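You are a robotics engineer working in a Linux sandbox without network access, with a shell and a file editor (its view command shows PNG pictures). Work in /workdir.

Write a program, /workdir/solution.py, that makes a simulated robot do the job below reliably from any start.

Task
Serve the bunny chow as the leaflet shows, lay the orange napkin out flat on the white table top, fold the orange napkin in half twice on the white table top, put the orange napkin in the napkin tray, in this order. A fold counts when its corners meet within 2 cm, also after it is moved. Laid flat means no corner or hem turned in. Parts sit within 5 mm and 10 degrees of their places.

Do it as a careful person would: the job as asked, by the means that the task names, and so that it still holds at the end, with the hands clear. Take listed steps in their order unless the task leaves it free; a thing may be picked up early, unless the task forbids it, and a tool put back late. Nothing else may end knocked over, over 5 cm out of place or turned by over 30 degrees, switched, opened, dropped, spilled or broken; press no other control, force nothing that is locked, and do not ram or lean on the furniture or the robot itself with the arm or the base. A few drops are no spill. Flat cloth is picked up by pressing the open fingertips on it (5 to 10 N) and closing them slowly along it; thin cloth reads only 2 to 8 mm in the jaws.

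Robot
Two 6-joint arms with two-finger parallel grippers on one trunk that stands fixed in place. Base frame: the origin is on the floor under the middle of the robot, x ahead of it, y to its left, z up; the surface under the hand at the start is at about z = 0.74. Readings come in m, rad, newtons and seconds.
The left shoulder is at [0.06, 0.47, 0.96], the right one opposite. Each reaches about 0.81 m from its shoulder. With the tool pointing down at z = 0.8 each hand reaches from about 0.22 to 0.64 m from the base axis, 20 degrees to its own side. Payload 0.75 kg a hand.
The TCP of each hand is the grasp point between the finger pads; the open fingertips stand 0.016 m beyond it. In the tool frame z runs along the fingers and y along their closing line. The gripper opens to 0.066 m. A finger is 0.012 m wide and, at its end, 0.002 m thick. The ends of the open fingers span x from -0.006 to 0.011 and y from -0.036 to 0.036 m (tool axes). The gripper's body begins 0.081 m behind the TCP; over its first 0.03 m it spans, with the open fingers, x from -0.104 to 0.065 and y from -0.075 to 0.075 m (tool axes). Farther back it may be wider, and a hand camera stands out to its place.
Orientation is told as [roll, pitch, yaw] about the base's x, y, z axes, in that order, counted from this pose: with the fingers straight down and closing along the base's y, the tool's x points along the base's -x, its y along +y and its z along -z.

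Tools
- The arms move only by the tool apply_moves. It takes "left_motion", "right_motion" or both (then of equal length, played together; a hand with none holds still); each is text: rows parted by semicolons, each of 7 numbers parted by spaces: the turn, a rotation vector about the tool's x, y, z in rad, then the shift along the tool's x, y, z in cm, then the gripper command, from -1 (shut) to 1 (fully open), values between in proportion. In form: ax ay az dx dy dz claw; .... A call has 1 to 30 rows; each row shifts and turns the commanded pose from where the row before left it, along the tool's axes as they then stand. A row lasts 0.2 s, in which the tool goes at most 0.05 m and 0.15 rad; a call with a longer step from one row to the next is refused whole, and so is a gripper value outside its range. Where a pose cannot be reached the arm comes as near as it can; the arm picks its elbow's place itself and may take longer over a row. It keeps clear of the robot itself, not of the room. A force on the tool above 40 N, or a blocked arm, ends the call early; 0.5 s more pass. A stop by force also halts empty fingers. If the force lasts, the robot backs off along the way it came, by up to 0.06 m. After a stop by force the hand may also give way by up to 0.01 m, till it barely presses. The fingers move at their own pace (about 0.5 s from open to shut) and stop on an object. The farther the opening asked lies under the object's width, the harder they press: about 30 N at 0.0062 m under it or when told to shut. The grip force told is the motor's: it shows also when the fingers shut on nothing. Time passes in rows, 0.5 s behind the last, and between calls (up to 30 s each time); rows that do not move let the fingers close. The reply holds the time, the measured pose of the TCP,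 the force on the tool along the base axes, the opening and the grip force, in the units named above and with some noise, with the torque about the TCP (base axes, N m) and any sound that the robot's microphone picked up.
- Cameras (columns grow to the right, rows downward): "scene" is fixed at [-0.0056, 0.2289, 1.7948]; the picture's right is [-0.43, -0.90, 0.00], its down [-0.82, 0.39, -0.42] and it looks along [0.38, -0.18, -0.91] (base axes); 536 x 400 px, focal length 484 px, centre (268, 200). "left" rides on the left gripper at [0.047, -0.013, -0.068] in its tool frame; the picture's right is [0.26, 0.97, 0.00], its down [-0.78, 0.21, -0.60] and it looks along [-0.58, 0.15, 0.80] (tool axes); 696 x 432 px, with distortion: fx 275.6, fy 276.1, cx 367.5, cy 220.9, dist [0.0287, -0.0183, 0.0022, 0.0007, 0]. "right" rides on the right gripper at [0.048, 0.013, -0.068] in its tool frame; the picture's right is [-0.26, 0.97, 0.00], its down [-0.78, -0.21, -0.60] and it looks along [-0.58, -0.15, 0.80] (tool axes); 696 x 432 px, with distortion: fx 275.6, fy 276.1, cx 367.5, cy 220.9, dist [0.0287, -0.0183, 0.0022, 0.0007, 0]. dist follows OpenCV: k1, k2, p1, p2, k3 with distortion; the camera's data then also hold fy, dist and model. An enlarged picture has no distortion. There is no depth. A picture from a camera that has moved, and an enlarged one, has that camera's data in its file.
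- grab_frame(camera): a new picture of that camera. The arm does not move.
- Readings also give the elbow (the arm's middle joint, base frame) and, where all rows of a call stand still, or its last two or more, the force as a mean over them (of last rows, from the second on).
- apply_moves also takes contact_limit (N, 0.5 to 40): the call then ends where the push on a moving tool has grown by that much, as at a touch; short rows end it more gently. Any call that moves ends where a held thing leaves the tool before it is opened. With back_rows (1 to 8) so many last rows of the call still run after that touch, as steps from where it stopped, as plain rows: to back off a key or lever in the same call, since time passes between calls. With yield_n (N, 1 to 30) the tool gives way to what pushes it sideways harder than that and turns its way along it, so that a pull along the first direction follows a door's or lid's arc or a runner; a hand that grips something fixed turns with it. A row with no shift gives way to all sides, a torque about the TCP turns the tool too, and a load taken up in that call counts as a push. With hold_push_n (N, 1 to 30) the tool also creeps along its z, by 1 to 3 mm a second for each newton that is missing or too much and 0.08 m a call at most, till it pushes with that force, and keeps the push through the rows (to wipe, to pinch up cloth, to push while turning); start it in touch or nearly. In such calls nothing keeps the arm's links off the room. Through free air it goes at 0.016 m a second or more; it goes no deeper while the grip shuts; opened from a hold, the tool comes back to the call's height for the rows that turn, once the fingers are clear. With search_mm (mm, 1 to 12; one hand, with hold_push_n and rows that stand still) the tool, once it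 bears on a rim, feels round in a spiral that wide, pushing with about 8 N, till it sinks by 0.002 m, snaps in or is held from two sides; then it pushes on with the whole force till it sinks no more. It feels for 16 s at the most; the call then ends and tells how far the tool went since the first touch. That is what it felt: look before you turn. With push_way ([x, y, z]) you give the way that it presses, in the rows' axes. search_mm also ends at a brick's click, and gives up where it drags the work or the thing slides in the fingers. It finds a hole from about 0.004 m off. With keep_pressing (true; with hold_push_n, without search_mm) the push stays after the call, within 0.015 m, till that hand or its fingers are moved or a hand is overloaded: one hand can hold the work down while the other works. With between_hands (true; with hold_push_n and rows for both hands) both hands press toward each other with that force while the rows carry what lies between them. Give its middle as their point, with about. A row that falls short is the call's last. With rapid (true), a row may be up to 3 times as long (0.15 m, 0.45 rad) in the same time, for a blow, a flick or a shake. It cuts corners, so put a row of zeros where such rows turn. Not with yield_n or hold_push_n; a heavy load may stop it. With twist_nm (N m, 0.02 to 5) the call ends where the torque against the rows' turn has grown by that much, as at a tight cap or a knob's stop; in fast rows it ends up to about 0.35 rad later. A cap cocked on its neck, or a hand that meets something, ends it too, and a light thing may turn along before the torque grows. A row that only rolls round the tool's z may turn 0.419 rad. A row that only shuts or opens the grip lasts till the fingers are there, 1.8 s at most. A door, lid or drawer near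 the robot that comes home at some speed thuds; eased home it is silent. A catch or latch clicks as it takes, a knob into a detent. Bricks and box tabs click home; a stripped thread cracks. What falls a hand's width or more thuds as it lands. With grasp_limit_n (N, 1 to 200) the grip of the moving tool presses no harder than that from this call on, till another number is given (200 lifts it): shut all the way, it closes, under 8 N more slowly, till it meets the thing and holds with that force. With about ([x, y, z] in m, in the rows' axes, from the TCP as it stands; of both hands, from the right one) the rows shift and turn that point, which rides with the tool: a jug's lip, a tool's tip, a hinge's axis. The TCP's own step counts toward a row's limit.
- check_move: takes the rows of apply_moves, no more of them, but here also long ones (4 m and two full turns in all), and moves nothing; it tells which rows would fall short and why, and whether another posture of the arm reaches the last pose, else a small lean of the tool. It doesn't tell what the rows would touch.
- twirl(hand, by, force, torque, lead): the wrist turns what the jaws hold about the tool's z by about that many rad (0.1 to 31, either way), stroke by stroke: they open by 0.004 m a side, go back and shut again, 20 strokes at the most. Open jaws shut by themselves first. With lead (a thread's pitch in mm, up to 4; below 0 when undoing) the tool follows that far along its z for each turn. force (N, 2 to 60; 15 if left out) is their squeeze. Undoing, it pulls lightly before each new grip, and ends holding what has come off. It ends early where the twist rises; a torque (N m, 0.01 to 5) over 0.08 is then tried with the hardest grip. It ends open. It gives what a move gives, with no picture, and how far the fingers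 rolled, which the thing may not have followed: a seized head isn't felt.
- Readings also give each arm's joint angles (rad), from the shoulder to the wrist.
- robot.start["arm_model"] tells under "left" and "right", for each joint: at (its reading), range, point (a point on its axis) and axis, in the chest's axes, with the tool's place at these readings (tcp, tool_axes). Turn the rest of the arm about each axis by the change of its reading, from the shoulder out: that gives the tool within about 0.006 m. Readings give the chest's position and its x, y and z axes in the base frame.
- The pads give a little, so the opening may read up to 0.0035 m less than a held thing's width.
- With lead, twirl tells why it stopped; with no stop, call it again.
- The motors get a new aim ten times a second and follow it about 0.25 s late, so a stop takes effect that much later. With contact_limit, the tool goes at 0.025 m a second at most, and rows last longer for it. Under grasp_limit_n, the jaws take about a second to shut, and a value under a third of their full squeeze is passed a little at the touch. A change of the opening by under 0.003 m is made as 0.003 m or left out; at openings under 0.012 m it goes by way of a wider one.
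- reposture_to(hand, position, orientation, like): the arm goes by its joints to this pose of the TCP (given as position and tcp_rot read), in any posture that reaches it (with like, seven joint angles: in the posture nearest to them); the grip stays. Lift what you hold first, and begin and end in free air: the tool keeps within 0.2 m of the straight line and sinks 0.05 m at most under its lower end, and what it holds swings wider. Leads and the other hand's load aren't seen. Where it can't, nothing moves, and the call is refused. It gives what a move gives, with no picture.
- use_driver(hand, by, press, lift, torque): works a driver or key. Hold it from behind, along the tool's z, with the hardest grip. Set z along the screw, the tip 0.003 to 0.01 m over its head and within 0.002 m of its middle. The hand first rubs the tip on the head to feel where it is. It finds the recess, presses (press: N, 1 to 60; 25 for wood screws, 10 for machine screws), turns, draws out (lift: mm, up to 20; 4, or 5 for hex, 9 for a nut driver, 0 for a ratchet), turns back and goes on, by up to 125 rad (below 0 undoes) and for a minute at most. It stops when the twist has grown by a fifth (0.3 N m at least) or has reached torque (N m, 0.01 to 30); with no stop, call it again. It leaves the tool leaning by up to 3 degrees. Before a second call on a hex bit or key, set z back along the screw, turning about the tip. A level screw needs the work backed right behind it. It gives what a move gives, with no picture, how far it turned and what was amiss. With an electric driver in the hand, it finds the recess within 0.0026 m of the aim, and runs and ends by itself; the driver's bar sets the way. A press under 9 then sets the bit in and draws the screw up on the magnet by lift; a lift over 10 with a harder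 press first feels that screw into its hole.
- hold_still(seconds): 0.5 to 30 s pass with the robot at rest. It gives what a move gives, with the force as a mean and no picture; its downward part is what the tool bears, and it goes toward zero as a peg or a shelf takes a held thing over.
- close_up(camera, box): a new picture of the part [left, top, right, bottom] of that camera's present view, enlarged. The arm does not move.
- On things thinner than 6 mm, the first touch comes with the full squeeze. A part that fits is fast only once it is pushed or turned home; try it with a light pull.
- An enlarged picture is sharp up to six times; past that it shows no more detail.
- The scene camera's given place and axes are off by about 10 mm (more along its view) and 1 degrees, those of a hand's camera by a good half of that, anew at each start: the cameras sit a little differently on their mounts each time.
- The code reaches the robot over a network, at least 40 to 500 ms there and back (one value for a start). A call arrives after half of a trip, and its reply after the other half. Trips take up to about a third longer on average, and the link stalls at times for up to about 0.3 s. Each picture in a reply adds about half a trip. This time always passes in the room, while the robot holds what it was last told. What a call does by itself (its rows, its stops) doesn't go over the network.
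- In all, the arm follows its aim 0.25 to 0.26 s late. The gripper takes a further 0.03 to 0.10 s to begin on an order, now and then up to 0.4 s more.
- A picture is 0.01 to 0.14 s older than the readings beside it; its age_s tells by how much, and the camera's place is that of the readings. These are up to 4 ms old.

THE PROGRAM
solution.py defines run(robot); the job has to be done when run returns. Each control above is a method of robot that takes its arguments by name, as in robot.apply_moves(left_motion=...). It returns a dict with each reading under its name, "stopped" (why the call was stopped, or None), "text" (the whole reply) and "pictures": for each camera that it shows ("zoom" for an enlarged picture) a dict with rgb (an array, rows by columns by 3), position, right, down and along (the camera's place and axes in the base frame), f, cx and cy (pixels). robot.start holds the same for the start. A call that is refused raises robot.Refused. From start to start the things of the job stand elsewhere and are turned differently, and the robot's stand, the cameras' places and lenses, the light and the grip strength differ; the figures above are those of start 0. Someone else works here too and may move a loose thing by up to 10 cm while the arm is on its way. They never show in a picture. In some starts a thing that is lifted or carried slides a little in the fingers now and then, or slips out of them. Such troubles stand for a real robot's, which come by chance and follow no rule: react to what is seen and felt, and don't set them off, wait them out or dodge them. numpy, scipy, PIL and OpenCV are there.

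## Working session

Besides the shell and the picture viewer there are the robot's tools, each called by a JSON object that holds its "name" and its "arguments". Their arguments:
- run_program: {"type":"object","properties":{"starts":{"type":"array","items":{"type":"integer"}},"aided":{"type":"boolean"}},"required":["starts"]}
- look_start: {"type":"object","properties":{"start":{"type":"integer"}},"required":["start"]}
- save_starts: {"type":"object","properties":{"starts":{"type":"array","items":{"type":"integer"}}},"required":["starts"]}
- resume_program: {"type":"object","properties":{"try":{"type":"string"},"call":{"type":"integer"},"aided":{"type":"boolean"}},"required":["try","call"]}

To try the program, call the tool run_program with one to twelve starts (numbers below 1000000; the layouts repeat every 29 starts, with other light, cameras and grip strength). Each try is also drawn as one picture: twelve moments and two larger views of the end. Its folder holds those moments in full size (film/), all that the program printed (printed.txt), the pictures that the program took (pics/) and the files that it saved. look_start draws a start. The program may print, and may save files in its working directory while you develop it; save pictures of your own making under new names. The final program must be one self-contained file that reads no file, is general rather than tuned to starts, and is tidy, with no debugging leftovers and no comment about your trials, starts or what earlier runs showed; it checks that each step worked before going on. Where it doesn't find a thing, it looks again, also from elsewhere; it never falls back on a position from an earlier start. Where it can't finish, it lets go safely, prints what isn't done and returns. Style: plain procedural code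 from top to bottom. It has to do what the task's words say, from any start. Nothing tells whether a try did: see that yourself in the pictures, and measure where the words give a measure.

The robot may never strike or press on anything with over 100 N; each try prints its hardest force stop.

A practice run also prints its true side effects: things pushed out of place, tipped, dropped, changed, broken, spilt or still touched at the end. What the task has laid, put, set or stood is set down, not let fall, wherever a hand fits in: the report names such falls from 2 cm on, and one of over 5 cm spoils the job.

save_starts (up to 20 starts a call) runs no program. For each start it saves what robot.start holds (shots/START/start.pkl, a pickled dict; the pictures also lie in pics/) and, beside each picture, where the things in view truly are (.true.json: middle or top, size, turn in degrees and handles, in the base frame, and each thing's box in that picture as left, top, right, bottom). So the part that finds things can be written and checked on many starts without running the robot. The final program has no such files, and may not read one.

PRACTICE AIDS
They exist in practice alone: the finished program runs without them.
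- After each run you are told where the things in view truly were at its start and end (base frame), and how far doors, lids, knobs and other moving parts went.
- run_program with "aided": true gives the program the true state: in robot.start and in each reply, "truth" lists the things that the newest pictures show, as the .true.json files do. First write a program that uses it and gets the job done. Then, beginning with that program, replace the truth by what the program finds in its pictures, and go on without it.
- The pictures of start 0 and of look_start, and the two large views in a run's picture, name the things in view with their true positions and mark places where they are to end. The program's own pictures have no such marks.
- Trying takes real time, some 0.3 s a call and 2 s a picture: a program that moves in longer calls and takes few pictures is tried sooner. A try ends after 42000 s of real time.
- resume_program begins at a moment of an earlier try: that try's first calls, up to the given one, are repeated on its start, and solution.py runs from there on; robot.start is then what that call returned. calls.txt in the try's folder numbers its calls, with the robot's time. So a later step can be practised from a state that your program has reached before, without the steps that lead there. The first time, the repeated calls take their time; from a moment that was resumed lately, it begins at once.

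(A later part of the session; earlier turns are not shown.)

```bash
cd /workdir && cat dev_hooks.py ex.py e63.py; cat e64.py e65.py; cat show.sh
```

```text
# ---- development hooks
import pickle as _pk, time as _time, copy as _copy, os as _os
np.set_printoptions(precision=4, suppress=True, linewidth=170)
_LOG = []
_DEV = dict(calls=0, n=0, truth={})
_mv = make_view
def make_view(hand, picture):
    v = _mv(hand, picture)
    _LOG.append(dict(hand=hand, picture=picture, reply={k: x for k, x in JOB['reply'].items() if k != 'pictures'}, arm=_copy.deepcopy(ARM), place=_copy.deepcopy(PLACE), level=dict(LEVEL), tag=JOB.get('tag'), truth=_copy.deepcopy(_DEV['truth']), call=_DEV['calls']))
    v['n'] = len(_LOG) - 1
    return v
class _Proxy:
    def __init__(s, r):
        s.r = r; s.start = r.start; s.Refused = r.Refused; s.note(r.start)
    def note(s, reply):
        for t in reply.get('truth', []): _DEV['truth'][t['name']] = t
    def __getattr__(s, k):
        f = getattr(s.r, k)
        def g(**a):
            r = f(**a); _DEV['calls'] += 1; s.note(r)
            if k == 'apply_moves' and (r['stopped'] or any(' hand' in q for q in r)): print('   [%d] stop:' % _DEV['calls'], (r['stopped'] or '')[11:70], [(q[:5], r[q][7:80]) for q in r if ' hand out' in q])
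            return r
        return g
_begin = begin
def begin(robot):
    _begin(_Proxy(robot))
def truth(name):
    for k, t in _DEV['truth'].items():
        if name in k and 'centre' in t: return t
def checkpoint(tag):
    print('checkpoint', tag, 'call', _DEV['calls'], 'time', JOB['reply']['time'])
    _pk.dump(dict(arm=ARM, place=PLACE, level=LEVEL, dev=_DEV, job={k: v for k, v in JOB.items() if k != 'robot'}), open('ck_%s.pkl' % tag, 'wb'))
def restore(robot, run, tag):
    d = _pk.load(open('/workdir/runs/%s/ck_%s.pkl' % (run, tag), 'rb'))
    ARM.update(d['arm']); [a.setdefault('trail', TRAIL.copy()) for a in ARM.values()]; PLACE.update(d['place']); LEVEL.update(d.get('level', {})); JOB.update(d['job']); _DEV.update(d['dev']); JOB['robot'] = _Proxy(robot)
def dump():
    _pk.dump(dict(log=_LOG, jl=_JL, arm=ARM, place=PLACE, start=JOB['robot'].start, job={k: v for k, v in JOB.items() if k not in ('robot', 'reply')}), open('log.pkl', 'wb'))
def st(tag='', hands=HANDS):
    r = JOB['reply']
    print(tag, 't', r['time'], *['%s %s F%s gap %.4f g%.0f' % (h[0], where(h).round(4), r[h + '_wrist_force'], gap(h), r[h + '_grasp_force']) for h in hands])
def snap(name, cam='scene', at=None, rad=0.3):
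    r = JOB['robot']
    if cam == 'scene' and at is not None:
        if 'scene' not in _DEV: _DEV['scene'] = {k: v for k, v in r.grab_frame(camera='scene')['pictures']['scene'].items() if k != 'rgb'}
        p = _DEV['scene']; l = (np.asarray(at) - p['position']) @ camera_axes(p); u, v = l[:2] / l[2] * p['f'] + [p['cx'], p['cy']]; s = rad * p['f'] / l[2]
        p = r.close_up(camera='scene', box=[int(max(0, u - s * 1.34)), int(max(0, v - s)), int(min(536, u + s * 1.34)), int(min(400, v + s))])['pictures']['zoom']
    elif cam == 'scene': p = r.grab_frame(camera=cam)['pictures'][cam]
    else: p = r.grab_frame(camera=cam)['pictures'][cam]; make_view(cam, p)
    _DEV['n'] += 1
    cv2.imwrite('x%02d_%s.png' % (_DEV['n'], name), p['rgb'][..., ::-1])
def nap(tag=''):
    n = truth('orange napkin'); C = np.array(n['own_corners'])
    print(tag, 'nap', n['own_corners'], n['lies_open'], n['top_z'], np.round([np.linalg.norm(C[a] - C[(a + 1) % 4]) for a in range(4)], 3), {k: v for k, v in n.items() if k not in ('own_corners', 'lies_open', 'top_z', 'box', 'name', 'corners', 'centre')}); return C
def topmap(name, views, c, rad=.22, marks=()):
    pts = at_height(grid(np.asarray(c[:2]) - rad, np.asarray(c[:2]) + rad, rad / 320), TABLE)
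    im = np.dstack([from_above(views, [np.where(v['free'], v['rgb'][..., k] / v['white'][k] * 200, np.nan).astype(np.float32) for v in views], pts) for k in (2, 1, 0)])
    im = np.ascontiguousarray(np.clip(np.nan_to_num(im), 0, 255).astype(np.uint8)[::-1, ::-1])
    px = lambda p: (int((c[1] + rad - p[1]) * 320 / rad), int((c[0] + rad - p[0]) * 320 / rad))
    for x in np.arange(0, .9, .1):
        for y in np.arange(-.7, .8, .1): cv2.drawMarker(im, px((x, y)), (255, 0, 0), 0, 7)
    cv2.putText(im, '%.2f %.2f' % tuple(c[:2]), (500, 630), 0, .6, (255, 0, 0), 2)
    t = truth('orange napkin')
    for i, p in enumerate(t['own_corners'] if t else []): cv2.circle(im, px(p), 3, (0, 255, 0), -1); cv2.putText(im, str(i), px(p), 0, .6, (0, 160, 0), 2)
    for p in marks: cv2.circle(im, px(p), 5, (255, 0, 255), 1)
    _DEV['n'] += 1; cv2.imwrite('x%02d_%s.png' % (_DEV['n'], name), im)
_NM={'loaf':'curry','plug':'plug','spoon':'spoon','chutney':'chutney','carrot':'carrot','raita':'raita'}
def seat_truth(n):
    b,t=truth('board'),truth(_NM[n]);B=np.r_[b['centre'][:2],np.radians(b['yaw'])]
    print('   TRUE',n,((own_frame(B,np.array(t['centre']))-SEATS[n][:2])*1e3).round(1),'yaw',round(np.degrees(wrap(np.radians(t['yaw'])-B[2],PERIOD.get(n,1e-9)))),'tilt',t['tilt'],t['foot_top_z'])
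_JL = []
_play0 = play
def play(paths, **o):
    q0 = {h: (inverse(h, *ARM[h]['aim']), read_joints(h)) for h in paths}
    cm = {h: joints_for(h, np.asarray(p)[:, :6]) + ARM[h]['lead'] for h, p in paths.items()}
    r = _play0(paths, **o)
    for h in paths: _JL.append(dict(hand=h, c0=q0[h][0], q0=q0[h][1], cmd=cm[h], q=read_joints(h), ok=r, o=o, call=_DEV['calls'], tag=JOB.get('tag'), F=JOB['reply'][h + '_wrist_force'], gap=gap(h)))
    return r
import builtins as _b
def say(*a): _b.print(*a); print(*a)
def print(*a, **k):
    with open('dev.txt', 'a') as f: _b.print(*a, **k, file=f)
def aim_truth(view, name, hold):
    t = truth(_NM[name]); tip, tool = view['tool']; mid = tip + tool @ (hold[0] + hold[1] @ [0, 0, SIZE[name][3] / 2])
    base = truth('curry') if name == 'plug' else truth('board'); est = PLACE['loaf' if name == 'plug' else 'board']
    if t and base: print('   EST-TRUE held', ((mid - t['centre']) * 1e3).round(1), 'base', ((est[:2] - base['centre'][:2]) * 1e3).round(1), 'yaw %.0f' % np.degrees(where(view['hand'])[5]))
def sidemap(view, points, ahead, hem):
    im = np.dstack([from_above([view], [np.where(view['free'], view['rgb'][..., k] / view['white'][k] * 200, np.nan).astype(np.float32)], points) for k in (2, 1, 0)])
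    im = cv2.resize(np.clip(np.nan_to_num(im), 0, 255).astype(np.uint8), None, fx=3, fy=3)
    for a in ahead: cv2.drawMarker(im, (int((hem + .025) * 3000), int((a + .095) * 3000)), (255, 0, 0), 0, 15, 2)
    _DEV['n'] += 1; cv2.imwrite('x%02d_side.png' % _DEV['n'], im[::-1])
def resume(robot, base, tag):
    restore(robot, base + '_' + _os.getcwd().split('_')[-1], tag); _DEV['n'] = 0
def nap(tag=''):
    n = truth('orange napkin'); C = np.array(n['own_corners'])
    print(tag, ' '.join('%d,%d,%d' % (c[0] * 1e3, c[1] * 1e3, round(c[2] * 1e3 - 740)) for c in C), 'open', n['lies_open'], 'top', round(n['top_z'] * 1e3 - 740), 'd01,12,23,30,02,13', [int(round(1000*np.linalg.norm(C[a] - C[b]))) for a,b in ((0,1),(1,2),(2,3),(3,0),(0,2),(1,3))]); return C
def top(name='top'):
    vs=see_napkin();nap(name);Q=spread_corners(vs);topmap(name,vs,cloth_box()[:2],marks=Q[:,:2]);print('   Q',Q[:,3].round(2),(length(Q[:,:2]-np.roll(Q[:,:2],1,0))*1e3).round(),'area %.3f'%(cv2.contourArea((JOB['cloth']*1e3).astype(np.float32))/298**2));return vs,Q
def RUN(): return int(_os.getcwd().split('/')[-1][:3])
def rel(tag=''):
    n=truth('orange napkin');C=np.array(n['own_corners']);D=length(C[:,None]-C[None])
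    u=unit(C[:,:2].mean(0)-np.array(n['centre'][:2]));a=heading(u)+np.pi/4;R=(C-C[3]);R[:,:2]=np.c_[R[:,:2]@way(a),R[:,:2]@way(a+np.pi/2)]
    print(tag,'max %d'%round(D.max()*1e3),'rel',' '.join('%d,%d,%d'%tuple(np.round(r*1e3)) for r in R[:3]),'c3',(C[3]*1e3-[0,0,740]).round(),'open',n['lies_open'],'top',round(n['top_z']*1e3-740))
def meet(tag,fw=None):
    """each lifted corner less the corner that it is to meet: ahead, to the left, up"""
    n=truth('orange napkin');C=np.array(n['own_corners'])
    if fw is not None:
        o=np.argsort(C[:,:2]@fw);lf=np.array([-fw[1],fw[0]]);P=[(i,[j for j in o[2:] if (i-j)%2][0] if length(C[o[0]]-C[o[1]])<.1 else min(o[2:],key=lambda j:abs((C[j]-C[i])[:2]@lf))) for i in sorted(o[:2],key=lambda i:-C[i,1] if length(C[o[0]]-C[o[1]])>.1 else C[i,2])]
        _DEV['meet']=(fw,lf,P);nap(tag);return
    fw,lf,P=_DEV['meet']
    print(tag,' '.join('%d>%d: %d,%d,%d'%(i,j,round((C[i]-C[j])[:2]@fw*1e3),round((C[i]-C[j])[:2]@lf*1e3),round((C[i]-C[j])[2]*1e3)) for i,j in P),'open',n['lies_open'],'top',round(n['top_z']*1e3-740))
def stack(tag, d=None):
    """corners less the lowest one: along d, to the left, up"""
    n=truth('orange napkin');C=np.array(n['own_corners'])
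    if d is not None:
        a=C[:,:2]@d;o=np.argsort(-a);lf=np.array([-d[1],d[0]])
        if min(length(C[i]-C[j]) for i in range(4) for j in range(i))>.15:
            o=sorted(o[:2],key=lambda i:-C[i,:2]@lf);P=[(min((j for j in range(4) if j not in o),key=lambda j:abs((C[j]-C[i])[:2]@lf)),i) for i in o]
        else:
            tb=max(o[:2],key=lambda i:i in _DEV['tops']);lb=o[0]+o[1]-tb;ta=[i for i in _DEV['tops'] if i!=tb][0];la=6-tb-lb-ta;P=[(lb,tb),(la,tb),(ta,tb)]
        if len(P)==2: _DEV['tops']=[p[0] for p in P]
        _DEV['stack']=(d,lf,P)
    d,lf,P=_DEV['stack'];D=length(C[:,None]-C[None])
    print(tag,' '.join('%d>%d: %d,%d,%d'%(i,j,round((C[i]-C[j])[:2]@d*1e3),round((C[i]-C[j])[:2]@lf*1e3),round((C[i]-C[j])[2]*1e3)) for i,j in P),'| z',round(C[P[0][1],2]*1e3-740),'top',round(n['top_z']*1e3-740),'max %d'%round(D.max()*1e3) if len(P)==3 else '')
def side(tag,target,yaw,hand='left',r=0.05,dist=.075):
    travel(hand,unwound(hand,np.r_[target[:2]-dist*way(yaw),.80,0,-.65,yaw]),OPENING)
    v=look(hand);u=project(v,np.array([target]))[0];s=r*276/length(v['eye']-target)
    p=JOB['robot'].close_up(camera=hand,box=[int(max(0,u[0]-s*1.6)),int(max(0,u[1]-s)),int(min(696,u[0]+s*1.6)),int(min(432,u[1]+s))])['pictures']['zoom']
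    _DEV['n']+=1;cv2.imwrite('x%02d_%s.png'%(_DEV['n'],tag),p['rgb'][...,::-1])
def lax():
    _lil=globals()['lies_in_layers']
    def lies(layers):
        global spread_corners
        sc=spread_corners;got=[]
        def keep(v): got.append(sc(v));return got[-1]
        spread_corners=keep
        try: r=_lil(layers)
        finally: spread_corners=sc
        if r is None: print('   CHECK',layers,'BAD')
        return got[-1] if got else None
    globals()['lies_in_layers']=lies
def zoom(tag,hand='right',r=.035):
    v=look(hand);t=where(hand)[:3]+[0,0,.006];u=project(v,np.array([t]))[0];s=r*276/length(v['eye']-t)
    p=JOB['robot'].close_up(camera=hand,box=[int(max(0,u[0]-s*1.3)),int(max(0,u[1]-s)),int(min(696,u[0]+s*1.3)),int(min(432,u[1]+s))])['pictures']['zoom']
    _DEV['n']+=1;cv2.imwrite('x%02d_%s.png'%(_DEV['n'],tag),p['rgb'][...,::-1])
def ends(tag):
    n=truth('orange napkin');C=np.array(n['own_corners']);d,lf,P=_DEV['stack'];o=[P[0][1],P[0][0],P[2][0],P[1][0]] if len(P)==3 else [P[0][1],P[0][0],P[1][1],P[1][0]]
    if tag=='start': _DEV['C0']=C;return
    D=(C-_DEV['C0'])*1e3
    print('  ',tag,' '.join('%d: %d,%d'%(i,round(-D[i,:2]@d),round(-D[i,:2]@lf)) for i in o),'top',round(n['top_z']*1e3-740))
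_lil=lies_in_layers
def extra_views(layers):
    b=cloth_box()
    JOB['tag']='extra%d'%layers
    if layers==4:
        for h,off,d in (('left',(.03,-.03),.2),('right',(.05,-.05),.2)):
            v=look_at(h,b[:2]+off,d)
    JOB['tag']=None
def lies_in_layers(layers):
    global spread_corners
    sc=spread_corners;got=[]
    def keep(v): got.append(sc(v));return got[-1]
    spread_corners=keep;JOB['tag']='L%d'%layers
    try: r=_lil(layers)
    finally: spread_corners=sc;JOB['tag']=None
    C=np.array(truth('orange napkin')['own_corners']);D=length(C[:,None]-C[None])
    bad=D.max() if layers==4 else np.sort(D,1)[:,1].max()
    print('   CHECK',layers,'ok' if r is not None else 'BAD','true %d'%round(bad*1e3))
    if got: extra_views(layers)
    if layers==4: rel('F2')
    return got[-1] if got and bad<(.04 if layers==4 else .025) else None
_ck=checkpoint
def checkpoint(tag):
    n=_DEV.setdefault('cks',{});n[tag]=n.get(tag,0)+1;_ck(tag if n[tag]==1 else '%s%d'%(tag,n[tag]))
def ends(tag):
    n=truth('orange napkin');C=np.array(n['own_corners']);d,lf,Q=_DEV['stack']
    if len(Q)<3: return
    o=[Q[0][1],Q[0][0],Q[2][0],Q[1][0]]
    if tag=='start': _DEV['C0']=C;return
    D=(C-_DEV['C0'])*1e3;a=-D[o,:2]@d;b=-D[o,:2]@lf
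    print('  ',tag,'U %.0f L %.0f shift %.0f/%.0f y %.0f,%.0f'%(a[0]-a[2],a[1]-a[3],(a[0]+a[2])/2,(a[1]+a[3])/2,b[0],b[2]),'top',round(n['top_z']*1e3-740))
sidemap=lambda *a:None
_ts=take_strip
def START(): return int(_os.getcwd().split('start')[-1])
def take_strip(sides):
    k=_DEV['att']=_DEV.get('att',0)+1
    name='BCA'[(START()+k)%3] if k<3 else 'C'
    V.update(dict(A=dict(seed=False,up=0),B=dict(seed=False,up=.018),C=dict(seed=True,up=.018))[name]);print('VARIANT',name,k)
    return _ts(sides)
def judge(reaches,yaw):
    C=np.array(truth('orange napkin')['own_corners']);d,lf,Q=_DEV['stack']
    if len(Q)==3:
        o=[Q[0][1],Q[2][0],Q[0][0],Q[1][0]];r=own_frame(np.r_[where('right')[:2],yaw],C[o])*1e3;r[::2,0]*=-1
        ok=abs(r[0,0]-r[1,0])<14 and abs(r[2,0]-r[3,0])<18 and np.abs(r[:2,0]-r[2:,0]).max()<14
    else:
        o=[Q[1][1],Q[1][0],Q[0][1],Q[0][0]];r=np.vstack([own_frame(np.r_[where(h)[:2],yaw],C[o[2*i:2*i+2]]) for i,h in enumerate(HANDS)])*1e3;r[::2,0]*=-1
        ok=abs(r[0,0]-r[1,0])<14 and abs(r[2,0]-r[3,0])<14
    print('LIFTED',len(Q)-1,'seen',(reaches*1e3).round().astype(int).tolist(),'true',r[:,0].round().astype(int),r[:,1].round().astype(int),'h',[round((where(h)[2]-TABLE)*1e3) for h in HANDS],[gap(h) for h in HANDS],ok)
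    return ok and holds(HANDS) and (len(Q)==2 or _DEV['att']>=3)
_run=run
def run(robot):
    try: _run(robot)
    finally:
        print('END',JOB['done'],JOB['reply']['time'])
        for n in JOB['done'][:6]: seat_truth(n)
        dump()
def zoom_at(tag,hand,t,r=.035):
    v=look(hand);u=project(v,np.array([t]))[0];s=r*276/length(v['eye']-t)
    p=JOB['robot'].close_up(camera=hand,box=[int(max(0,u[0]-s*1.3)),int(max(0,u[1]-s)),int(min(696,u[0]+s*1.3)),int(min(432,u[1]+s))])['pictures']['zoom']
    _DEV['n']+=1;cv2.imwrite('x%02d_%s.png'%(_DEV['n'],tag),p['rgb'][...,::-1])
P=dict(span=.06,take=.028,ease=.004)
def take_strip(sides):
    _DEV['att']=9
    sides = {hand: middle_of_side(hand, sides[hand], JOB["offsets"][1]) for hand in HANDS}
    grips = ridge_grips(sides, 2);crease=grips['left']
    if not pinch({"left": crease}, {"left": max(0.043 - sides["left"][3], 0.022)}):
        return {"left": crease}, False
    creep({"left": crease + np.r_[0.003 * unit(sides["right"][:2] - crease[:2]), V['up'], 0, 0, 0]})
    ends('left up %.0f' % ((where('left')[2] - TABLE) * 1e3))
    sides["right"] = middle_of_side("right", sides["right"], JOB["offsets"][1])
    hem = ridge_grips(sides, 2)["right"];t=at_height(hem,TABLE+.008)
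    gather({'right':hem},{'right':P['span']},P['span']-P['take']);ends('gathered');zoom_at('gath','right',t,.04)
    z=where('right')
    for k in range(4):
        creep({'right':raised(z,P['ease']+.001+.0015*k)});print('   z %.1f'%((where('right')[2]-z[2])*1e3),end='')
        if where('right')[2]-z[2]>P['ease']-.001: break
    ends('eased %.0f'%((where('right')[2] - TABLE) * 1e3))
    r=shut(['right']);zoom_at('shut','right',t,.04)
    return {"left": crease, "right": hem}, r
def attempt(corners,**p):
    P.update(p);print('VARIANT',P)
    sides = {hand: np.r_[(near + far) / 2, heading(far - near)] for hand, (near, far) in zip(HANDS, corners[[[1, 0], [2, 3]], :2])}
    stack('FOLD 2', -way(sides['left'][2]))
    hover(ridge_grips(sides, 2));ends('start')
    grips,held=take_strip(sides);ends('pinched')
    if held: lifts_evenly(grips);zoom_at('up','right',where('right')[:3],.05)
    return grips
def run(robot):
    resume(robot,'152' if START()==42 else '174','turned')
    try: attempt(JOB['Q'],span=.06,take=.024,ease=.004)
    finally: dump()
P=dict(span=.049,up=.018,share=.5)
def take_strip(sides):
    _DEV['att']=9
    outline=dict(sides)
    sides = {hand: middle_of_side(hand, sides[hand], JOB["offsets"][1]) for hand in HANDS}
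    lag=own_frame(outline['right'],sides['right'][:2])[0]
    grips = ridge_grips(sides, 2);crease=grips['left']
    if not pinch({"left": crease}, {"left": max(0.043 - sides["left"][3], 0.022)}):
        return {"left": crease}, False
    if P['up']: creep({"left": crease + np.r_[0.003 * unit(sides["right"][:2] - crease[:2]), P['up'], 0, 0, 0]})
    ends('left up %.0f' % ((where('left')[2] - TABLE) * 1e3))
    sides["right"] = middle_of_side("right", sides["right"], JOB["offsets"][1])
    sides['right'][:2]-=np.clip(lag,-.004,.004)*P['share']*way(sides['right'][2])
    hem = ridge_grips(sides, 2)["right"];t=at_height(hem,TABLE+.008)
    gather({'right':hem},{'right':P['span']},.02);ends('gathered');zoom_at('gath','right',t,.04)
    close_along({'right':.014})
    creep({'right':raised(where('right'),.002)})
    r=shut(['right'])
    return {"left": crease, "right": hem}, r
def run(robot):
    resume(robot,'152' if START()==42 else '174','turned')
    try: attempt(JOB['Q'])
    finally: dump()
#!/bin/bash
# show.sh N: dev.txt of the newest N runs, and a montage with one row for each
cd /workdir; R=$(ls -d runs/* | tail -$1); for r in $R; do echo "== $r"; cat $r/dev.txt | cut -c1-${4:-230}; done
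python3 - "${2:-330}" "${3:-x*}" $R <<'P'
import sys,cv2,numpy as np,glob
H=int(sys.argv[1]);rows=[]
for r in sys.argv[3:]:
    ims=[]
    for f in sorted(glob.glob(r+'/'+sys.argv[2]+'.png')):
        i=cv2.imread(f);i=cv2.resize(i,(int(H*i.shape[1]/i.shape[0]),H),interpolation=cv2.INTER_AREA);cv2.putText(i,r.split('start')[1]+':'+f.split('/')[-1][1:-4],(2,14),0,.5,(0,120,0),2);ims.append(i)
    rows+=ims
L=[[]]
for i in rows:
    if sum(k.shape[1] for k in L[-1])+i.shape[1]>2000: L.append([])
    L[-1].append(i)
L=[np.hstack(l) for l in L];W=max(r.shape[1] for r in L)
cv2.imwrite('v/a.png',np.vstack([np.pad(r,((0,0),(0,W-r.shape[1]),(0,0))) for r in L]))
P
```

```bash
cd /workdir && cat src/p2_sight.py
```

```text
# ---------------------------------------------------------------- pictures

def camera_axes(picture):
    u, _, v = np.linalg.svd(np.array([picture["right"], picture["down"], picture["along"]], float).T)
    return u @ v


def camera_at(hand, tcp, axes, fault):
    """Place and axes of a hand's camera when its tool is here."""
    offset, mounted = ARM[hand]["mount"]
    return tcp + axes @ (offset + fault[9:12]), axes @ spin(fault[12:15]) @ mounted


def project(view, points):
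    local = (points - view["eye"]) @ view["axes"]
    return local[..., :2] / np.maximum(local[..., 2:], 1e-4) * view["focal"] + view["centre"]


def sample(image, pixels, outside=np.nan):
    pixels = np.clip(pixels, -9, 9999).astype(np.float32)
    return cv2.remap(image, pixels[..., 0], pixels[..., 1], cv2.INTER_LINEAR, borderValue=(outside,) * 3)


def finger_points(opening, sign, back):
    """The four corners of a finger's cross-section, so far behind its end (tool frame)."""
    inner, outer = opening / 2 + 0.092 * back, opening / 2 + 0.0017 + 0.407 * back
    near, far, z = 0.0085 + 0.204 * back, -0.0014 - 0.352 * back, TIP[2] - back
    return np.array([[near, sign * outer, z], [near, sign * inner, z], [far, sign * inner, z], [far, sign * outer, z]])


def place_view(view):
    """Work out where a picture was taken from, and which part of it the fingers leave free."""
    hand, fault = view["hand"], ARM[view["hand"]]["fault"]
    tcp, axes = true_tool(hand, view["joints"], fault)
    view["eye"], view["axes"] = camera_at(hand, tcp, axes, fault)
    view["tool"] = (tcp + axes @ TIP, axes)
    free = view["inside"].copy()
    for sign in (-1, 1):
        wedge = np.vstack([finger_points(view["gap"], sign, back) for back in (0.0, 0.07)])
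        root = np.vstack([finger_points(view["gap"], sign, back) for back in (0.033, 0.07)])
        root = np.vstack([root, finger_points(view["gap"] + 0.03, sign, 0.047), finger_points(view["gap"] + 0.05, sign, 0.06)])
        for points in (wedge, root):
            outline = cv2.convexHull(np.clip(project(view, tcp + points @ axes.T), -3000, 3000).astype(np.int32))
            cv2.fillConvexPoly(free, outline, 0)
    view["free"] = cv2.erode(free, np.ones((7, 7), np.uint8)) > 0
    return view


def table_colour(rgb, cast):
    """The colour of the white table in this picture; cast is its hue, if that is known."""
    pixels = cv2.blur(rgb, (5, 5))[::4, ::4].reshape(-1, 3) + 1.0
    if cast is not None:
        grey = np.ptp(np.log(pixels / cast), axis=1) < 0.07
        grey &= pixels[:, 1] > 0.5 * cast[1]
        if grey.mean() < 0.1:
            return cast
        pixels = pixels[grey]
    colour = np.median(pixels[pixels[:, 2] >= np.percentile(pixels[:, 2], 75)], 0)
    return colour if cast is None else cast / cast[1] * colour[1]


def make_view(hand, picture):
    """A hand camera's picture, freed of distortion and measured against the table's colour.
    'tone' holds brightness, redness and yellowness as differences, 'hue' as log ratios."""
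    focal = np.array([picture["f"], picture.get("fy", picture["f"])], float)
    centre = np.array([picture["cx"], picture["cy"]], float)
    matrix = np.array([[focal[0], 0, centre[0]], [0, focal[1], centre[1]], [0, 0, 1]])
    dist = np.array(picture.get("dist", np.zeros(5)), float)
    rgb = cv2.undistort(picture["rgb"], matrix, dist)
    inside = (cv2.undistort(np.full(rgb.shape[:2], 255, np.uint8), matrix, dist) == 255).astype(np.uint8)
    white = table_colour(rgb, ARM[hand]["white"])
    level = (cv2.GaussianBlur(rgb.astype(np.float32), (0, 0), 0.7) / white).astype(np.float32)
    mix = np.array([[0, 1, 0], [1, -1, 0], [0, 1, -1]], np.float32)
    offset, mounted = ARM[hand]["mount"]
    axes = camera_axes(picture) @ mounted.T
    return place_view(dict(hand=hand, rgb=rgb, inside=inside, focal=focal, centre=centre, gap=gap(hand), white=white,
                           tone=cv2.transform(level, mix), hue=cv2.transform(np.log(level + 0.045), mix),
                           joints=inverse(hand, picture["position"] - axes @ offset, axes)))


def look(hand):
    """A picture taken once the hand has come to rest."""
    tcp, axes = read_tool(hand, JOB["reply"])
    last = tcp + axes @ ARM[hand]["mount"][0]
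    for _ in range(4):
        picture = JOB["robot"].grab_frame(camera=hand)["pictures"][hand]
        moved, last = length(last - picture["position"]), np.array(picture["position"])
        if moved < 0.0007:
            break
    return make_view(hand, picture)


def shown(view, points):
    """The share of these points that lie in the free part of the picture."""
    return float(sample(view["free"].astype(np.float32), project(view, points)[None], 0.0).mean())


def between(value, low, high, soft):
    return np.clip(np.minimum(value - low, high - value) / soft + 0.5, 0, 1)


def likeness(view, stuff):
    """From 0 to 1: how much each pixel looks like this stuff; NaN where the fingers are."""
    light, red, yellow = np.moveaxis(view["hue"], -1, 0)
    if stuff == "table":
        like = between(np.hypot(red, yellow), -1, 0.055, 0.04) * between(light, -0.9, 9, 0.3)
    elif stuff == "dark wood":
        like = between(red, 0.07, 0.36, 0.06) * between(yellow - red, -0.25, 0.03, 0.06) * between(light, -9, -0.35, 0.2)
    elif stuff == "pale wood":
        like = between(red, 0.09, 0.29, 0.05) * between(yellow - red, 0.07, 0.33, 0.06) * between(light, -1.1, 9, 0.2)
    elif stuff == "bread":
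        glaring = view["rgb"][..., 0] > 246
        like = between(red, np.where(glaring, -9, 0.012), 0.1, 0.025) * between(yellow, 0.075, 0.25, 0.04) * between(light, -0.7, 9, 0.2)
    elif stuff == "orange":
        like = between(red, 0.28, 9, 0.1) * between(yellow, 0.3, 9, 0.1) * between(light, -1.3, 9, 0.2)
    elif stuff == "cloth":
        near = cv2.dilate(((red > 0.33) & (yellow > 0.2) & (light > -1.9)).astype(np.uint8), np.ones((15, 15), np.uint8))
        like = near * between(red, 0.12, 9, 0.1) * between(yellow, 0.06, 9, 0.04)
    elif stuff == "cloth on wood":
        like = cv2.morphologyEx(between(red, 0.39, 9, 0.08), cv2.MORPH_CLOSE, np.ones((17, 17), np.uint8))
    elif stuff == "chutney":
        like = between(red, 0.15, 9, 0.1) * between(red - yellow, 0.1, 9, 0.1) * between(light, -9, -0.9, 0.3)
    else:
        like = between(red, -0.09, 0.0, 0.016) * between(yellow, 0.04, 0.2, 0.03) * between(light, -0.7, 9, 0.2)
    return np.where(view["free"], like, np.nan).astype(np.float32)


def grid(low, high, step):
    """Points of a level grid: rows run along x, columns along y."""
    return np.stack(np.meshgrid(*(np.arange(a, b, step) for a, b in zip(low, high)), indexing="ij"), -1)


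def from_above(views, images, points):
    """The mean of what the pictures show at these points; NaN where none shows them."""
    total = weight = 0.0
    for view, image in zip(views, images):
        seen = sample(image, project(view, points))
        steep = (unit(view["eye"] - points)[..., 2] ** 4) * ~np.isnan(seen) * ~behind_leaflet(view["eye"], points)
        total, weight = total + np.nan_to_num(seen) * steep, weight + steep
    return np.where(weight > 0.02, total / np.maximum(weight, 1e-9), np.nan).astype(np.float32)


# ---------------------------------------------------------------- the things' shapes

def rounded(half_x, half_y, radius, centre=(0.0, 0.0)):
    """A rectangle with round corners, anticlockwise; a circle where all three sizes agree."""
    angles = (np.arange(4)[:, None] + np.linspace(0, 1, 11)) * np.pi / 2
    corners = np.array([[1, 1], [-1, 1], [-1, -1], [1, -1]]) * [half_x - radius, half_y - radius]
    points = (corners[:, None] + radius * way(angles)).reshape(-1, 2) + centre
    return points[length(points - np.roll(points, 1, 0)) > 1e-6]


def circle(radius, centre=(0.0, 0.0)):
    return rounded(radius, radius, radius, centre)


def edge_points(loop, contrast, step):
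    """Rows of [point, direction, contrast] along a closed anticlockwise loop in space.
    The contrast weighs how brightness, redness and yellowness differ inside from outside; NaN is any way."""
    ends = np.vstack([loop, loop[:1]])
    run = np.r_[0, np.cumsum(length(np.diff(ends, axis=0)))]
    along = np.arange(step / 2, run[-1], step)
    piece = np.searchsorted(run, along) - 1
    direction = unit(ends[piece + 1] - ends[piece])
    points = ends[piece] + direction * (along - run[piece])[:, None]
    return np.c_[points, direction, np.tile(contrast, (len(along), 1))]


def as_seen(eye, points, z=0.0):
    """Where these points appear on the level z."""
    return eye[:2] + (points[:, :2] - eye[:2]) * ((eye[2] - z) / np.maximum(eye[2] - points[:, 2:3], 1e-3))


def silhouette(eye, *rings):
    """The outline of the convex body spanned by these (loop, height) rings."""
    points = np.vstack([at_height(loop, z) for loop, z in rings])
    return points[cv2.convexHull(as_seen(eye, points).astype(np.float32), returnPoints=False)[:, 0]]


def depth_in(loop, points):
    """How far these level points lie inside a loop; below 0 outside."""
    loop = (np.asarray(loop)[:, :2] * 1000).astype(np.float32)
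    return np.array([cv2.pointPolygonTest(loop, (1000.0 * x, 1000.0 * y), True) for x, y in points]) / 1000


BOARD_TOP = 0.016
SPOON_SLOT = np.array([(-0.0177, -0.063), (0.0515, -0.063), (0.0515, -0.0726), (0.097, -0.0726),
                       (0.097, -0.0394), (0.0515, -0.0394), (0.0515, -0.049), (-0.0177, -0.049)])
# The leaflet's steps in their order: each part's place on the board and the height of its underside.
SEATS = {"loaf": (-0.064, 0.0, 0.009), "plug": (-0.064, 0.0, 0.06), "chutney": (0.076, 0.05, 0.009),
         "carrot": (0.012, 0.05, 0.009), "raita": (0.044, -0.004, 0.009), "spoon": (0.0397, -0.056, 0.009)}
DISHES = ("chutney", "carrot", "raita")
# Half length, half width, corner radius and height.
SIZE = {"board": (0.112, 0.083, 0.01, BOARD_TOP), "tray": (0.1025, 0.1025, 0.012, 0.028),
        "loaf": (0.029, 0.038, 0.004, 0.06), "plug": (0.02, 0.028, 0.005, 0.024),
        "spoon": (0.0555, 0.015, 0.012, 0.012), "heap": (0.07, 0.07, 0.07, 0.06),
        **{dish: (0.0222, 0.0222, 0.0222, 0.032) for dish in DISHES}}
FOOTPRINT = {name: rounded(*size[:3]) for name, size in SIZE.items()}
PERIOD = {"board": np.pi, "tray": np.pi / 2, "loaf": np.pi, "plug": np.pi, "spoon": 2 * np.pi}
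CAVITY = rounded(0.022, 0.03, 0.0001)
HANDLE = np.array([(-0.0555, -1.0), (-0.02, -1.0), (0.018, -0.8), (0.018, 0.8), (-0.02, 1.0), (-0.0555, 1.0)])
BOWL = circle(1.0) * [0.0205, 0.015]
# Convex bodies, each as (loop, height) rings.
BODIES = {"board": [[(FOOTPRINT["board"], 0.0), (FOOTPRINT["board"], BOARD_TOP)]],
          "tray": [[(FOOTPRINT["tray"] * 0.976, 0.001), (FOOTPRINT["tray"], 0.026)]],
          "loaf": [[(FOOTPRINT["loaf"], 0.0), (FOOTPRINT["loaf"], 0.06)]],
          "plug": [[(rounded(0.02 - inset, 0.028 - inset, 0.005 - inset), z)
                    for inset, z in ((0.002, 0.001), (0.0, 0.005), (0.0, 0.019), (0.002, 0.023))]],
          "spoon": [[(HANDLE * [1, 0.0058 * np.sin(a)], 0.006 - 0.0058 * np.cos(a)) for a in np.arange(1, 6) * np.pi / 6],
                    [(BOWL * 0.75 + [0.035, 0], 0.001), (BOWL + [0.035, 0], 0.009)]],
          **{dish: [[(circle(0.019), 0.0), (FOOTPRINT[dish], 0.031)]] for dish in DISHES}}
ANY_WAY = (np.nan,) * 3
FILLING = {"chutney": (-2.5, 3, 0), "carrot": (-1, 5, 0), "raita": (2, -4, 6)}


def edges_of(name, eye, bread=ANY_WAY):
    """The edges of a thing that show from this eye, in the thing's frame (origin under its middle)."""
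    outlines = [silhouette(eye, *rings) for rings in BODIES[name]]
    if name == "board":
        hollows = [rounded(0.0302, 0.0392, 0.0001, SEATS["loaf"][:2]), SPOON_SLOT] + [circle(0.0202, SEATS[d][:2]) for d in DISHES]
        return np.vstack([edge_points(outlines[0], (-4, 0, 0), 0.004)]
                         + [edge_points(at_height(loop, BOARD_TOP), (-10, 0, 0), 0.004) for loop in hollows])
    if name == "tray":
        return edge_points(outlines[0], (0, 0, 7), 0.005)
    if name == "loaf":
        return np.vstack([edge_points(outlines[0], bread, 0.003), edge_points(at_height(CAVITY, 0.06), (-3, 2, 0), 0.002)])
    if name == "plug":
        return edge_points(outlines[0], bread, 0.002)
    if name == "spoon":
        rows = [edge_points(loop, (0, 2, 6), 0.002) for loop in outlines]
        return np.vstack([mine[depth_in(as_seen(eye, theirs), as_seen(eye, mine)) < -0.001] for mine, theirs in zip(rows, outlines[::-1])])
    mouth = at_height(circle(0.0194), 0.0315)
    filling = edge_points(at_height(circle(0.0184), 0.023), FILLING[name], 0.002)
    rim = at_height(circle(0.0225), 0.0315) if name == "carrot" else at_height(circle(0.021), 0.0325)
    return np.vstack([filling[depth_in(as_seen(eye, mouth), as_seen(eye, filling)) > 0.001],
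                      edge_points(mouth, (-5, 0, 0), 0.002), edge_points(rim, (4, 0, 0), 0.002)])


# ---------------------------------------------------------------- fitting shapes to pictures

def find_edges(view, tone, points, directions, contrasts, reach):
    """Search across each expected edge.  Gives the pixel found, the edge's normal and its strength."""
    pixels = project(view, points)
    along = unit(project(view, points + 0.001 * directions) - pixels)
    normal = np.c_[-along[:, 1], along[:, 0]]
    steps = np.arange(-reach - 1.5, reach + 1.6, 0.5)
    probes = pixels[:, None] + normal[:, None] * steps[:, None]
    profile = sum(sample(tone, probes + side * along[:, None]) for side in (-1.2, 0.0, 1.2)) / 3
    drop, steps = profile[:, :-4] - profile[:, 4:], steps[2:-2]
    drop = np.where(np.isnan(contrasts[:, :1]), length(drop * [3, 5, 7]), (drop * contrasts[:, None]).sum(-1))
    visible = ~np.isnan(drop[:, len(steps) // 2])
    drop = np.nan_to_num(drop)
    peak = (drop[:, 1:-1] >= drop[:, :-2]) & (drop[:, 1:-1] >= drop[:, 2:])
    best = (peak * np.sqrt(np.clip(drop[:, 1:-1], 0, 2)) * (1 - 0.5 * (steps[1:-1] / reach) ** 2)).argmax(1) + 1
    before, top, after = (drop[np.arange(len(best)), best + k] for k in (-1, 0, 1))
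    offset = steps[best] + np.clip(0.25 * (before - after) / np.minimum(before - 2 * top + after, -1e-6), -0.5, 0.5)
    strength = np.where((top > 0.25) & (top >= before) & (top >= after), np.minimum(top, 1.0), 0.0)
    return pixels + normal * offset[:, None], normal, strength * visible, visible


def fit_shape(view, shape, origin, axes, spread, reaches=(8, 4, 2, 2), free=None):
    """Shift and turn a shape (a function of the eye, giving edge rows) onto a picture.
    The spread says how far it may go along and about its own axes.  Gives its origin and axes,
    the share of its visible edges that were met, their number, and the fit's information."""
    tone = np.where((view["free"] if free is None else free)[..., None], view["tone"], np.nan).astype(np.float32)
    prior, moved = np.diag(1 / np.square(spread)), np.zeros(6)
    for reach in reaches:
        edges = shape(axes.T @ (view["eye"] - origin))
        found, normal, strength, visible = find_edges(view, tone, origin + edges[:, :3] @ axes.T,
                                                    edges[:, 3:6] @ axes.T, edges[:, 6:], reach)
        for _ in range(4):
            points = origin + edges[:, :3] @ axes.T
            local = (points - view["eye"]) @ view["axes"]
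            depth = np.maximum(local[:, 2:], 0.01)
            pull = normal * view["focal"] / depth
            pull = np.c_[pull, -(pull * local[:, :2] / depth).sum(1)] @ view["axes"].T @ axes
            jacobian = np.c_[pull, np.cross(edges[:, :3], pull)]
            miss = ((found - project(view, points)) * normal).sum(1) * visible
            scale = max(0.5, reach / 4)
            weight = strength / (1 + (miss / scale) ** 2) / scale ** 2 / 4
            information = jacobian.T @ (jacobian * weight[:, None])
            step = np.linalg.solve(information + prior, jacobian.T @ (weight * miss) - prior @ moved)
            origin, axes, moved = origin + axes @ step[:3], axes @ spin(step[3:]), moved + step
    met = int(((strength > 0) & (np.abs(miss) < 1.0)).sum())
    return dict(origin=origin, axes=axes, share=met / max(visible.sum(), 1), met=met, information=information)


def fit_thing(view, name, origin, axes, spread, **options):
    bread = (0, 0, 10) if origin[2] < TABLE + 0.005 else (8, 0, 0) if origin[2] > TABLE + 0.04 else ANY_WAY
    return fit_shape(view, lambda eye: edges_of(name, eye, bread), origin, axes, spread, **options)


def lying_at(place):
    return at_height(place, TABLE), turn(2, place[2])


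def laid(loop, place):
    """A loop, given in a thing's frame, on the table's plan."""
    return place[:2] + np.asarray(loop) @ turn(2, place[2])[:2, :2].T


def outline(name):
    return at_height(laid(FOOTPRINT[name], PLACE[name]), TABLE)


def place_of(fit):
    return np.r_[fit["origin"][:2], heading(fit["axes"][:, 0])]


# For each thing, its patch of colour: stuff, height, loops, the stuff around it (or any other) and that margin's width.
PATCH = {"board": ("dark wood", BOARD_TOP, [FOOTPRINT["board"]], "table", 0.025),
         "tray": ("pale wood", 0.02, [FOOTPRINT["tray"]], "table", 0.025),
         "loaf": ("orange", 0.058, [CAVITY * 0.95], "bread", 0.007),
         "plug": ("bread", 0.018, [FOOTPRINT["plug"]], None, 0.016),
         "spoon": ("pale wood", 0.007, [HANDLE * [1, 0.0055], BOWL + [0.035, 0]], None, 0.01),
         "chutney": ("chutney", 0.027, [circle(0.017)], None, 0.014),
         "carrot": ("orange", 0.027, [circle(0.017)], None, 0.014),
         "raita": ("raita", 0.027, [circle(0.017)], None, 0.014)}


def spot(views, name, low, high, level=0.0, avoid=()):
    """The place in this area where the pictures look most like the thing, and a score up to 1."""
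    stuff, z, loops, around, width = PATCH[name]
    step = 0.004 if name in ("board", "tray") else 0.002
    half = int((length(FOOTPRINT[name]).max() + width) / step) + 1
    points = at_height(grid(np.asarray(low) - half * step, np.asarray(high) + half * step, step), TABLE + level + z)
    inner = from_above(views, [likeness(view, stuff) for view in views], points)
    outer = from_above(views, [likeness(view, around) for view in views], points) if around else 1 - inner
    inner, outer = np.nan_to_num(inner, nan=0.3), np.nan_to_num(outer, nan=0.5)
    middles = points[half:-half, half:-half]
    allowed = np.all([distance_to(thing, middles)[0] > 0.008 for thing in avoid], axis=0)
    best = (np.r_[np.add(low, high) / 2, 0.0], 0.0)
    for yaw in np.arange(0, PERIOD.get(name, 0.1), 0.1):
        mask = np.zeros((2 * half + 1,) * 2, np.uint8)
        for loop in loops:
            cv2.fillConvexPoly(mask, np.round((laid(loop, np.r_[0, 0, yaw])[:, ::-1] / step + half) * 16).astype(np.int32), 1, shift=4)
        away = cv2.distanceTransform(1 - mask, cv2.DIST_L2, 3) * step
        score = allowed * 1.0
        for image, kernel in ((inner, mask), (outer, (away > step) & (away < width))):
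            score = score * cv2.matchTemplate(image, (kernel / kernel.sum()).astype(np.float32), cv2.TM_CCORR)
        if score.max() > best[1]:
            best = (np.r_[middles[np.unravel_index(score.argmax(), score.shape)][:2], yaw], float(score.max()))
    return best


def without(view, bodies):
    """The free part of a picture, less these (name, origin, axes) bodies."""
    free = view["free"].astype(np.uint8)
    for name, origin, axes in bodies:
        for rings in BODIES[name]:
            points = origin + np.vstack([at_height(loop, z) for loop, z in rings]) @ axes.T
            outline = cv2.convexHull(np.clip(project(view, points), -3000, 3000).astype(np.int32))
            cv2.fillConvexPoly(free, outline, 0)
            cv2.polylines(free, [outline], True, 0, 9)
    return free > 0


def body_of(name):
    origin, axes = lying_at(PLACE[name])
    return name, origin + [0, 0, LEVEL.get(name, 0.0)], axes


def measure(view, name, reach, held=(), tilt=0.008):
    """Find a thing within this reach of its last place and fit its edges.  Gives the fit, if it is sound."""
    places, level = [PLACE[name]], LEVEL.get(name, 0.0)
    if reach:
        others = [thing for thing in PLACE if thing in PATCH and thing != name and name != "board" and not (level and thing in ("board", "loaf"))]
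        guess, score = spot([view], name, PLACE[name][:2] - reach, PLACE[name][:2] + reach, level, others)
        guess[2] = PLACE[name][2] + wrap(guess[2] - PLACE[name][2], PERIOD.get(name, 1e-9))
        places += [guess] * (score > 0.2)
    on_top = [body_of(part) for part in on_board() if name == "board" or (name, part) == ("loaf", "plug")]
    free = without(view, [*held, *on_top])
    spread = [0.01, 0.01, 0.002 + tilt / 30, tilt, tilt, 0.1 if name in PERIOD else 0.001]
    fit = max((fit_thing(view, name, at_height(place, TABLE + level), turn(2, place[2]), spread, reaches=(14, 8, 4, 2, 2), free=free)
               for place in places), key=lambda fit: fit["met"])
    if fit["share"] < 0.5 or fit["met"] * fit["share"] < (30 if name in ("board", "tray") else 18):
        return None
    settle(name, place_of(fit))
    return fit


def on_board():
    return [part for part in LEVEL if LEVEL[part] > 0]


def settle(name, place):
    """Note a thing's place; the parts on the board go with the board."""
    place = np.r_[place[:2], PLACE[name][2] + wrap(place[2] - PLACE[name][2])]
    if name == "board":
        for part in on_board():
            PLACE[part] = np.r_[laid(own_frame(PLACE[name], PLACE[part]), place), PLACE[part][2] + place[2] - PLACE[name][2]]
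    PLACE[name] = place


def own_frame(place, points):
    return (points[..., :2] - place[:2]) @ turn(2, place[2])[:2, :2]


def distance_to(name, points):
    """How far these points lie beside a thing, and how far above it."""
    half_x, half_y, radius, height = SIZE[name]
    beyond = np.abs(own_frame(PLACE[name], points)) - [half_x - radius, half_y - radius]
    beside = length(np.maximum(beyond, 0)) + np.minimum(beyond.max(-1), 0) - radius
    return beside, points[..., 2] - TABLE - LEVEL.get(name, 0.0) - height


# The leaflet leans back from its lower edge, whose middle and direction are its place.
LEAFLET_HALF, LEAFLET_HEIGHT, LEAFLET_SLOPE = 0.21, 0.265, 0.45


def before_leaflet(points):
    return LEAFLET_SLOPE * (points[..., 2] - TABLE) - own_frame(PLACE["leaflet"], points)[..., 0]


def behind_leaflet(eye, points):
    if "leaflet" not in PLACE:
        return np.zeros(points.shape[:-1], bool)
    ahead, beyond = before_leaflet(eye), np.minimum(before_leaflet(points), 0)
    crossing = eye + (points - eye) * (ahead / (ahead - beyond + 1e-9))[..., None]
    return (beyond < 0) & (np.abs(own_frame(PLACE["leaflet"], crossing)[..., 1]) < LEAFLET_HALF + 0.015)


def find_leaflet(views):
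    """Its lower edge shows as the nearest thin dark line of its length on the table."""
    step, best = 0.0015, (0.0, None)
    points = at_height(grid((0.42, -0.7), (0.85, 0.6), step), TABLE + 0.002)
    valleys = []
    for view in views:
        light = cv2.GaussianBlur(sample(np.where(view["free"], view["hue"][..., 0], np.nan), project(view, points)), (5, 3), 0)
        beside = np.minimum(light[:-6], light[6:])
        valleys.append((beside - light[3:-3]) * (beside > -0.6))
    valleys, points = np.array(valleys), points[3:-3]
    seen = (~np.isnan(valleys)).sum(0)
    line_like = np.nan_to_num(np.clip(valleys / 0.08, -0.3, 1)).sum(0) / np.maximum(seen, 1)
    line_like = ndimage.maximum_filter1d(line_like, 3, axis=0).astype(np.float32)
    span = int(2 * LEAFLET_HALF / step)
    for yaw in np.arange(-0.3, 0.3, 0.008):
        shear = np.array([[1, 0, 0], [-np.tan(yaw), 1, np.tan(yaw) * points.shape[1] / 2]])
        straight = cv2.warpAffine(line_like, shear, line_like.shape[::-1], flags=cv2.WARP_INVERSE_MAP | cv2.INTER_LINEAR)
        score = cv2.blur(straight, (span, 1), borderType=cv2.BORDER_CONSTANT)
        score = score - 0.5 * (cv2.blur(straight, (span + 80, 1), borderType=cv2.BORDER_CONSTANT) * (span + 80) - score * span) / 80
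        row, column = np.unravel_index(score.argmax(), score.shape)
        if score.max() > best[0]:
            x, y = points[row, column, :2]
            best = (float(score.max()), np.array([x - np.tan(yaw) * (column - points.shape[1] / 2) * step - 0.003, y, yaw]))
    return best[1], best[0]
```

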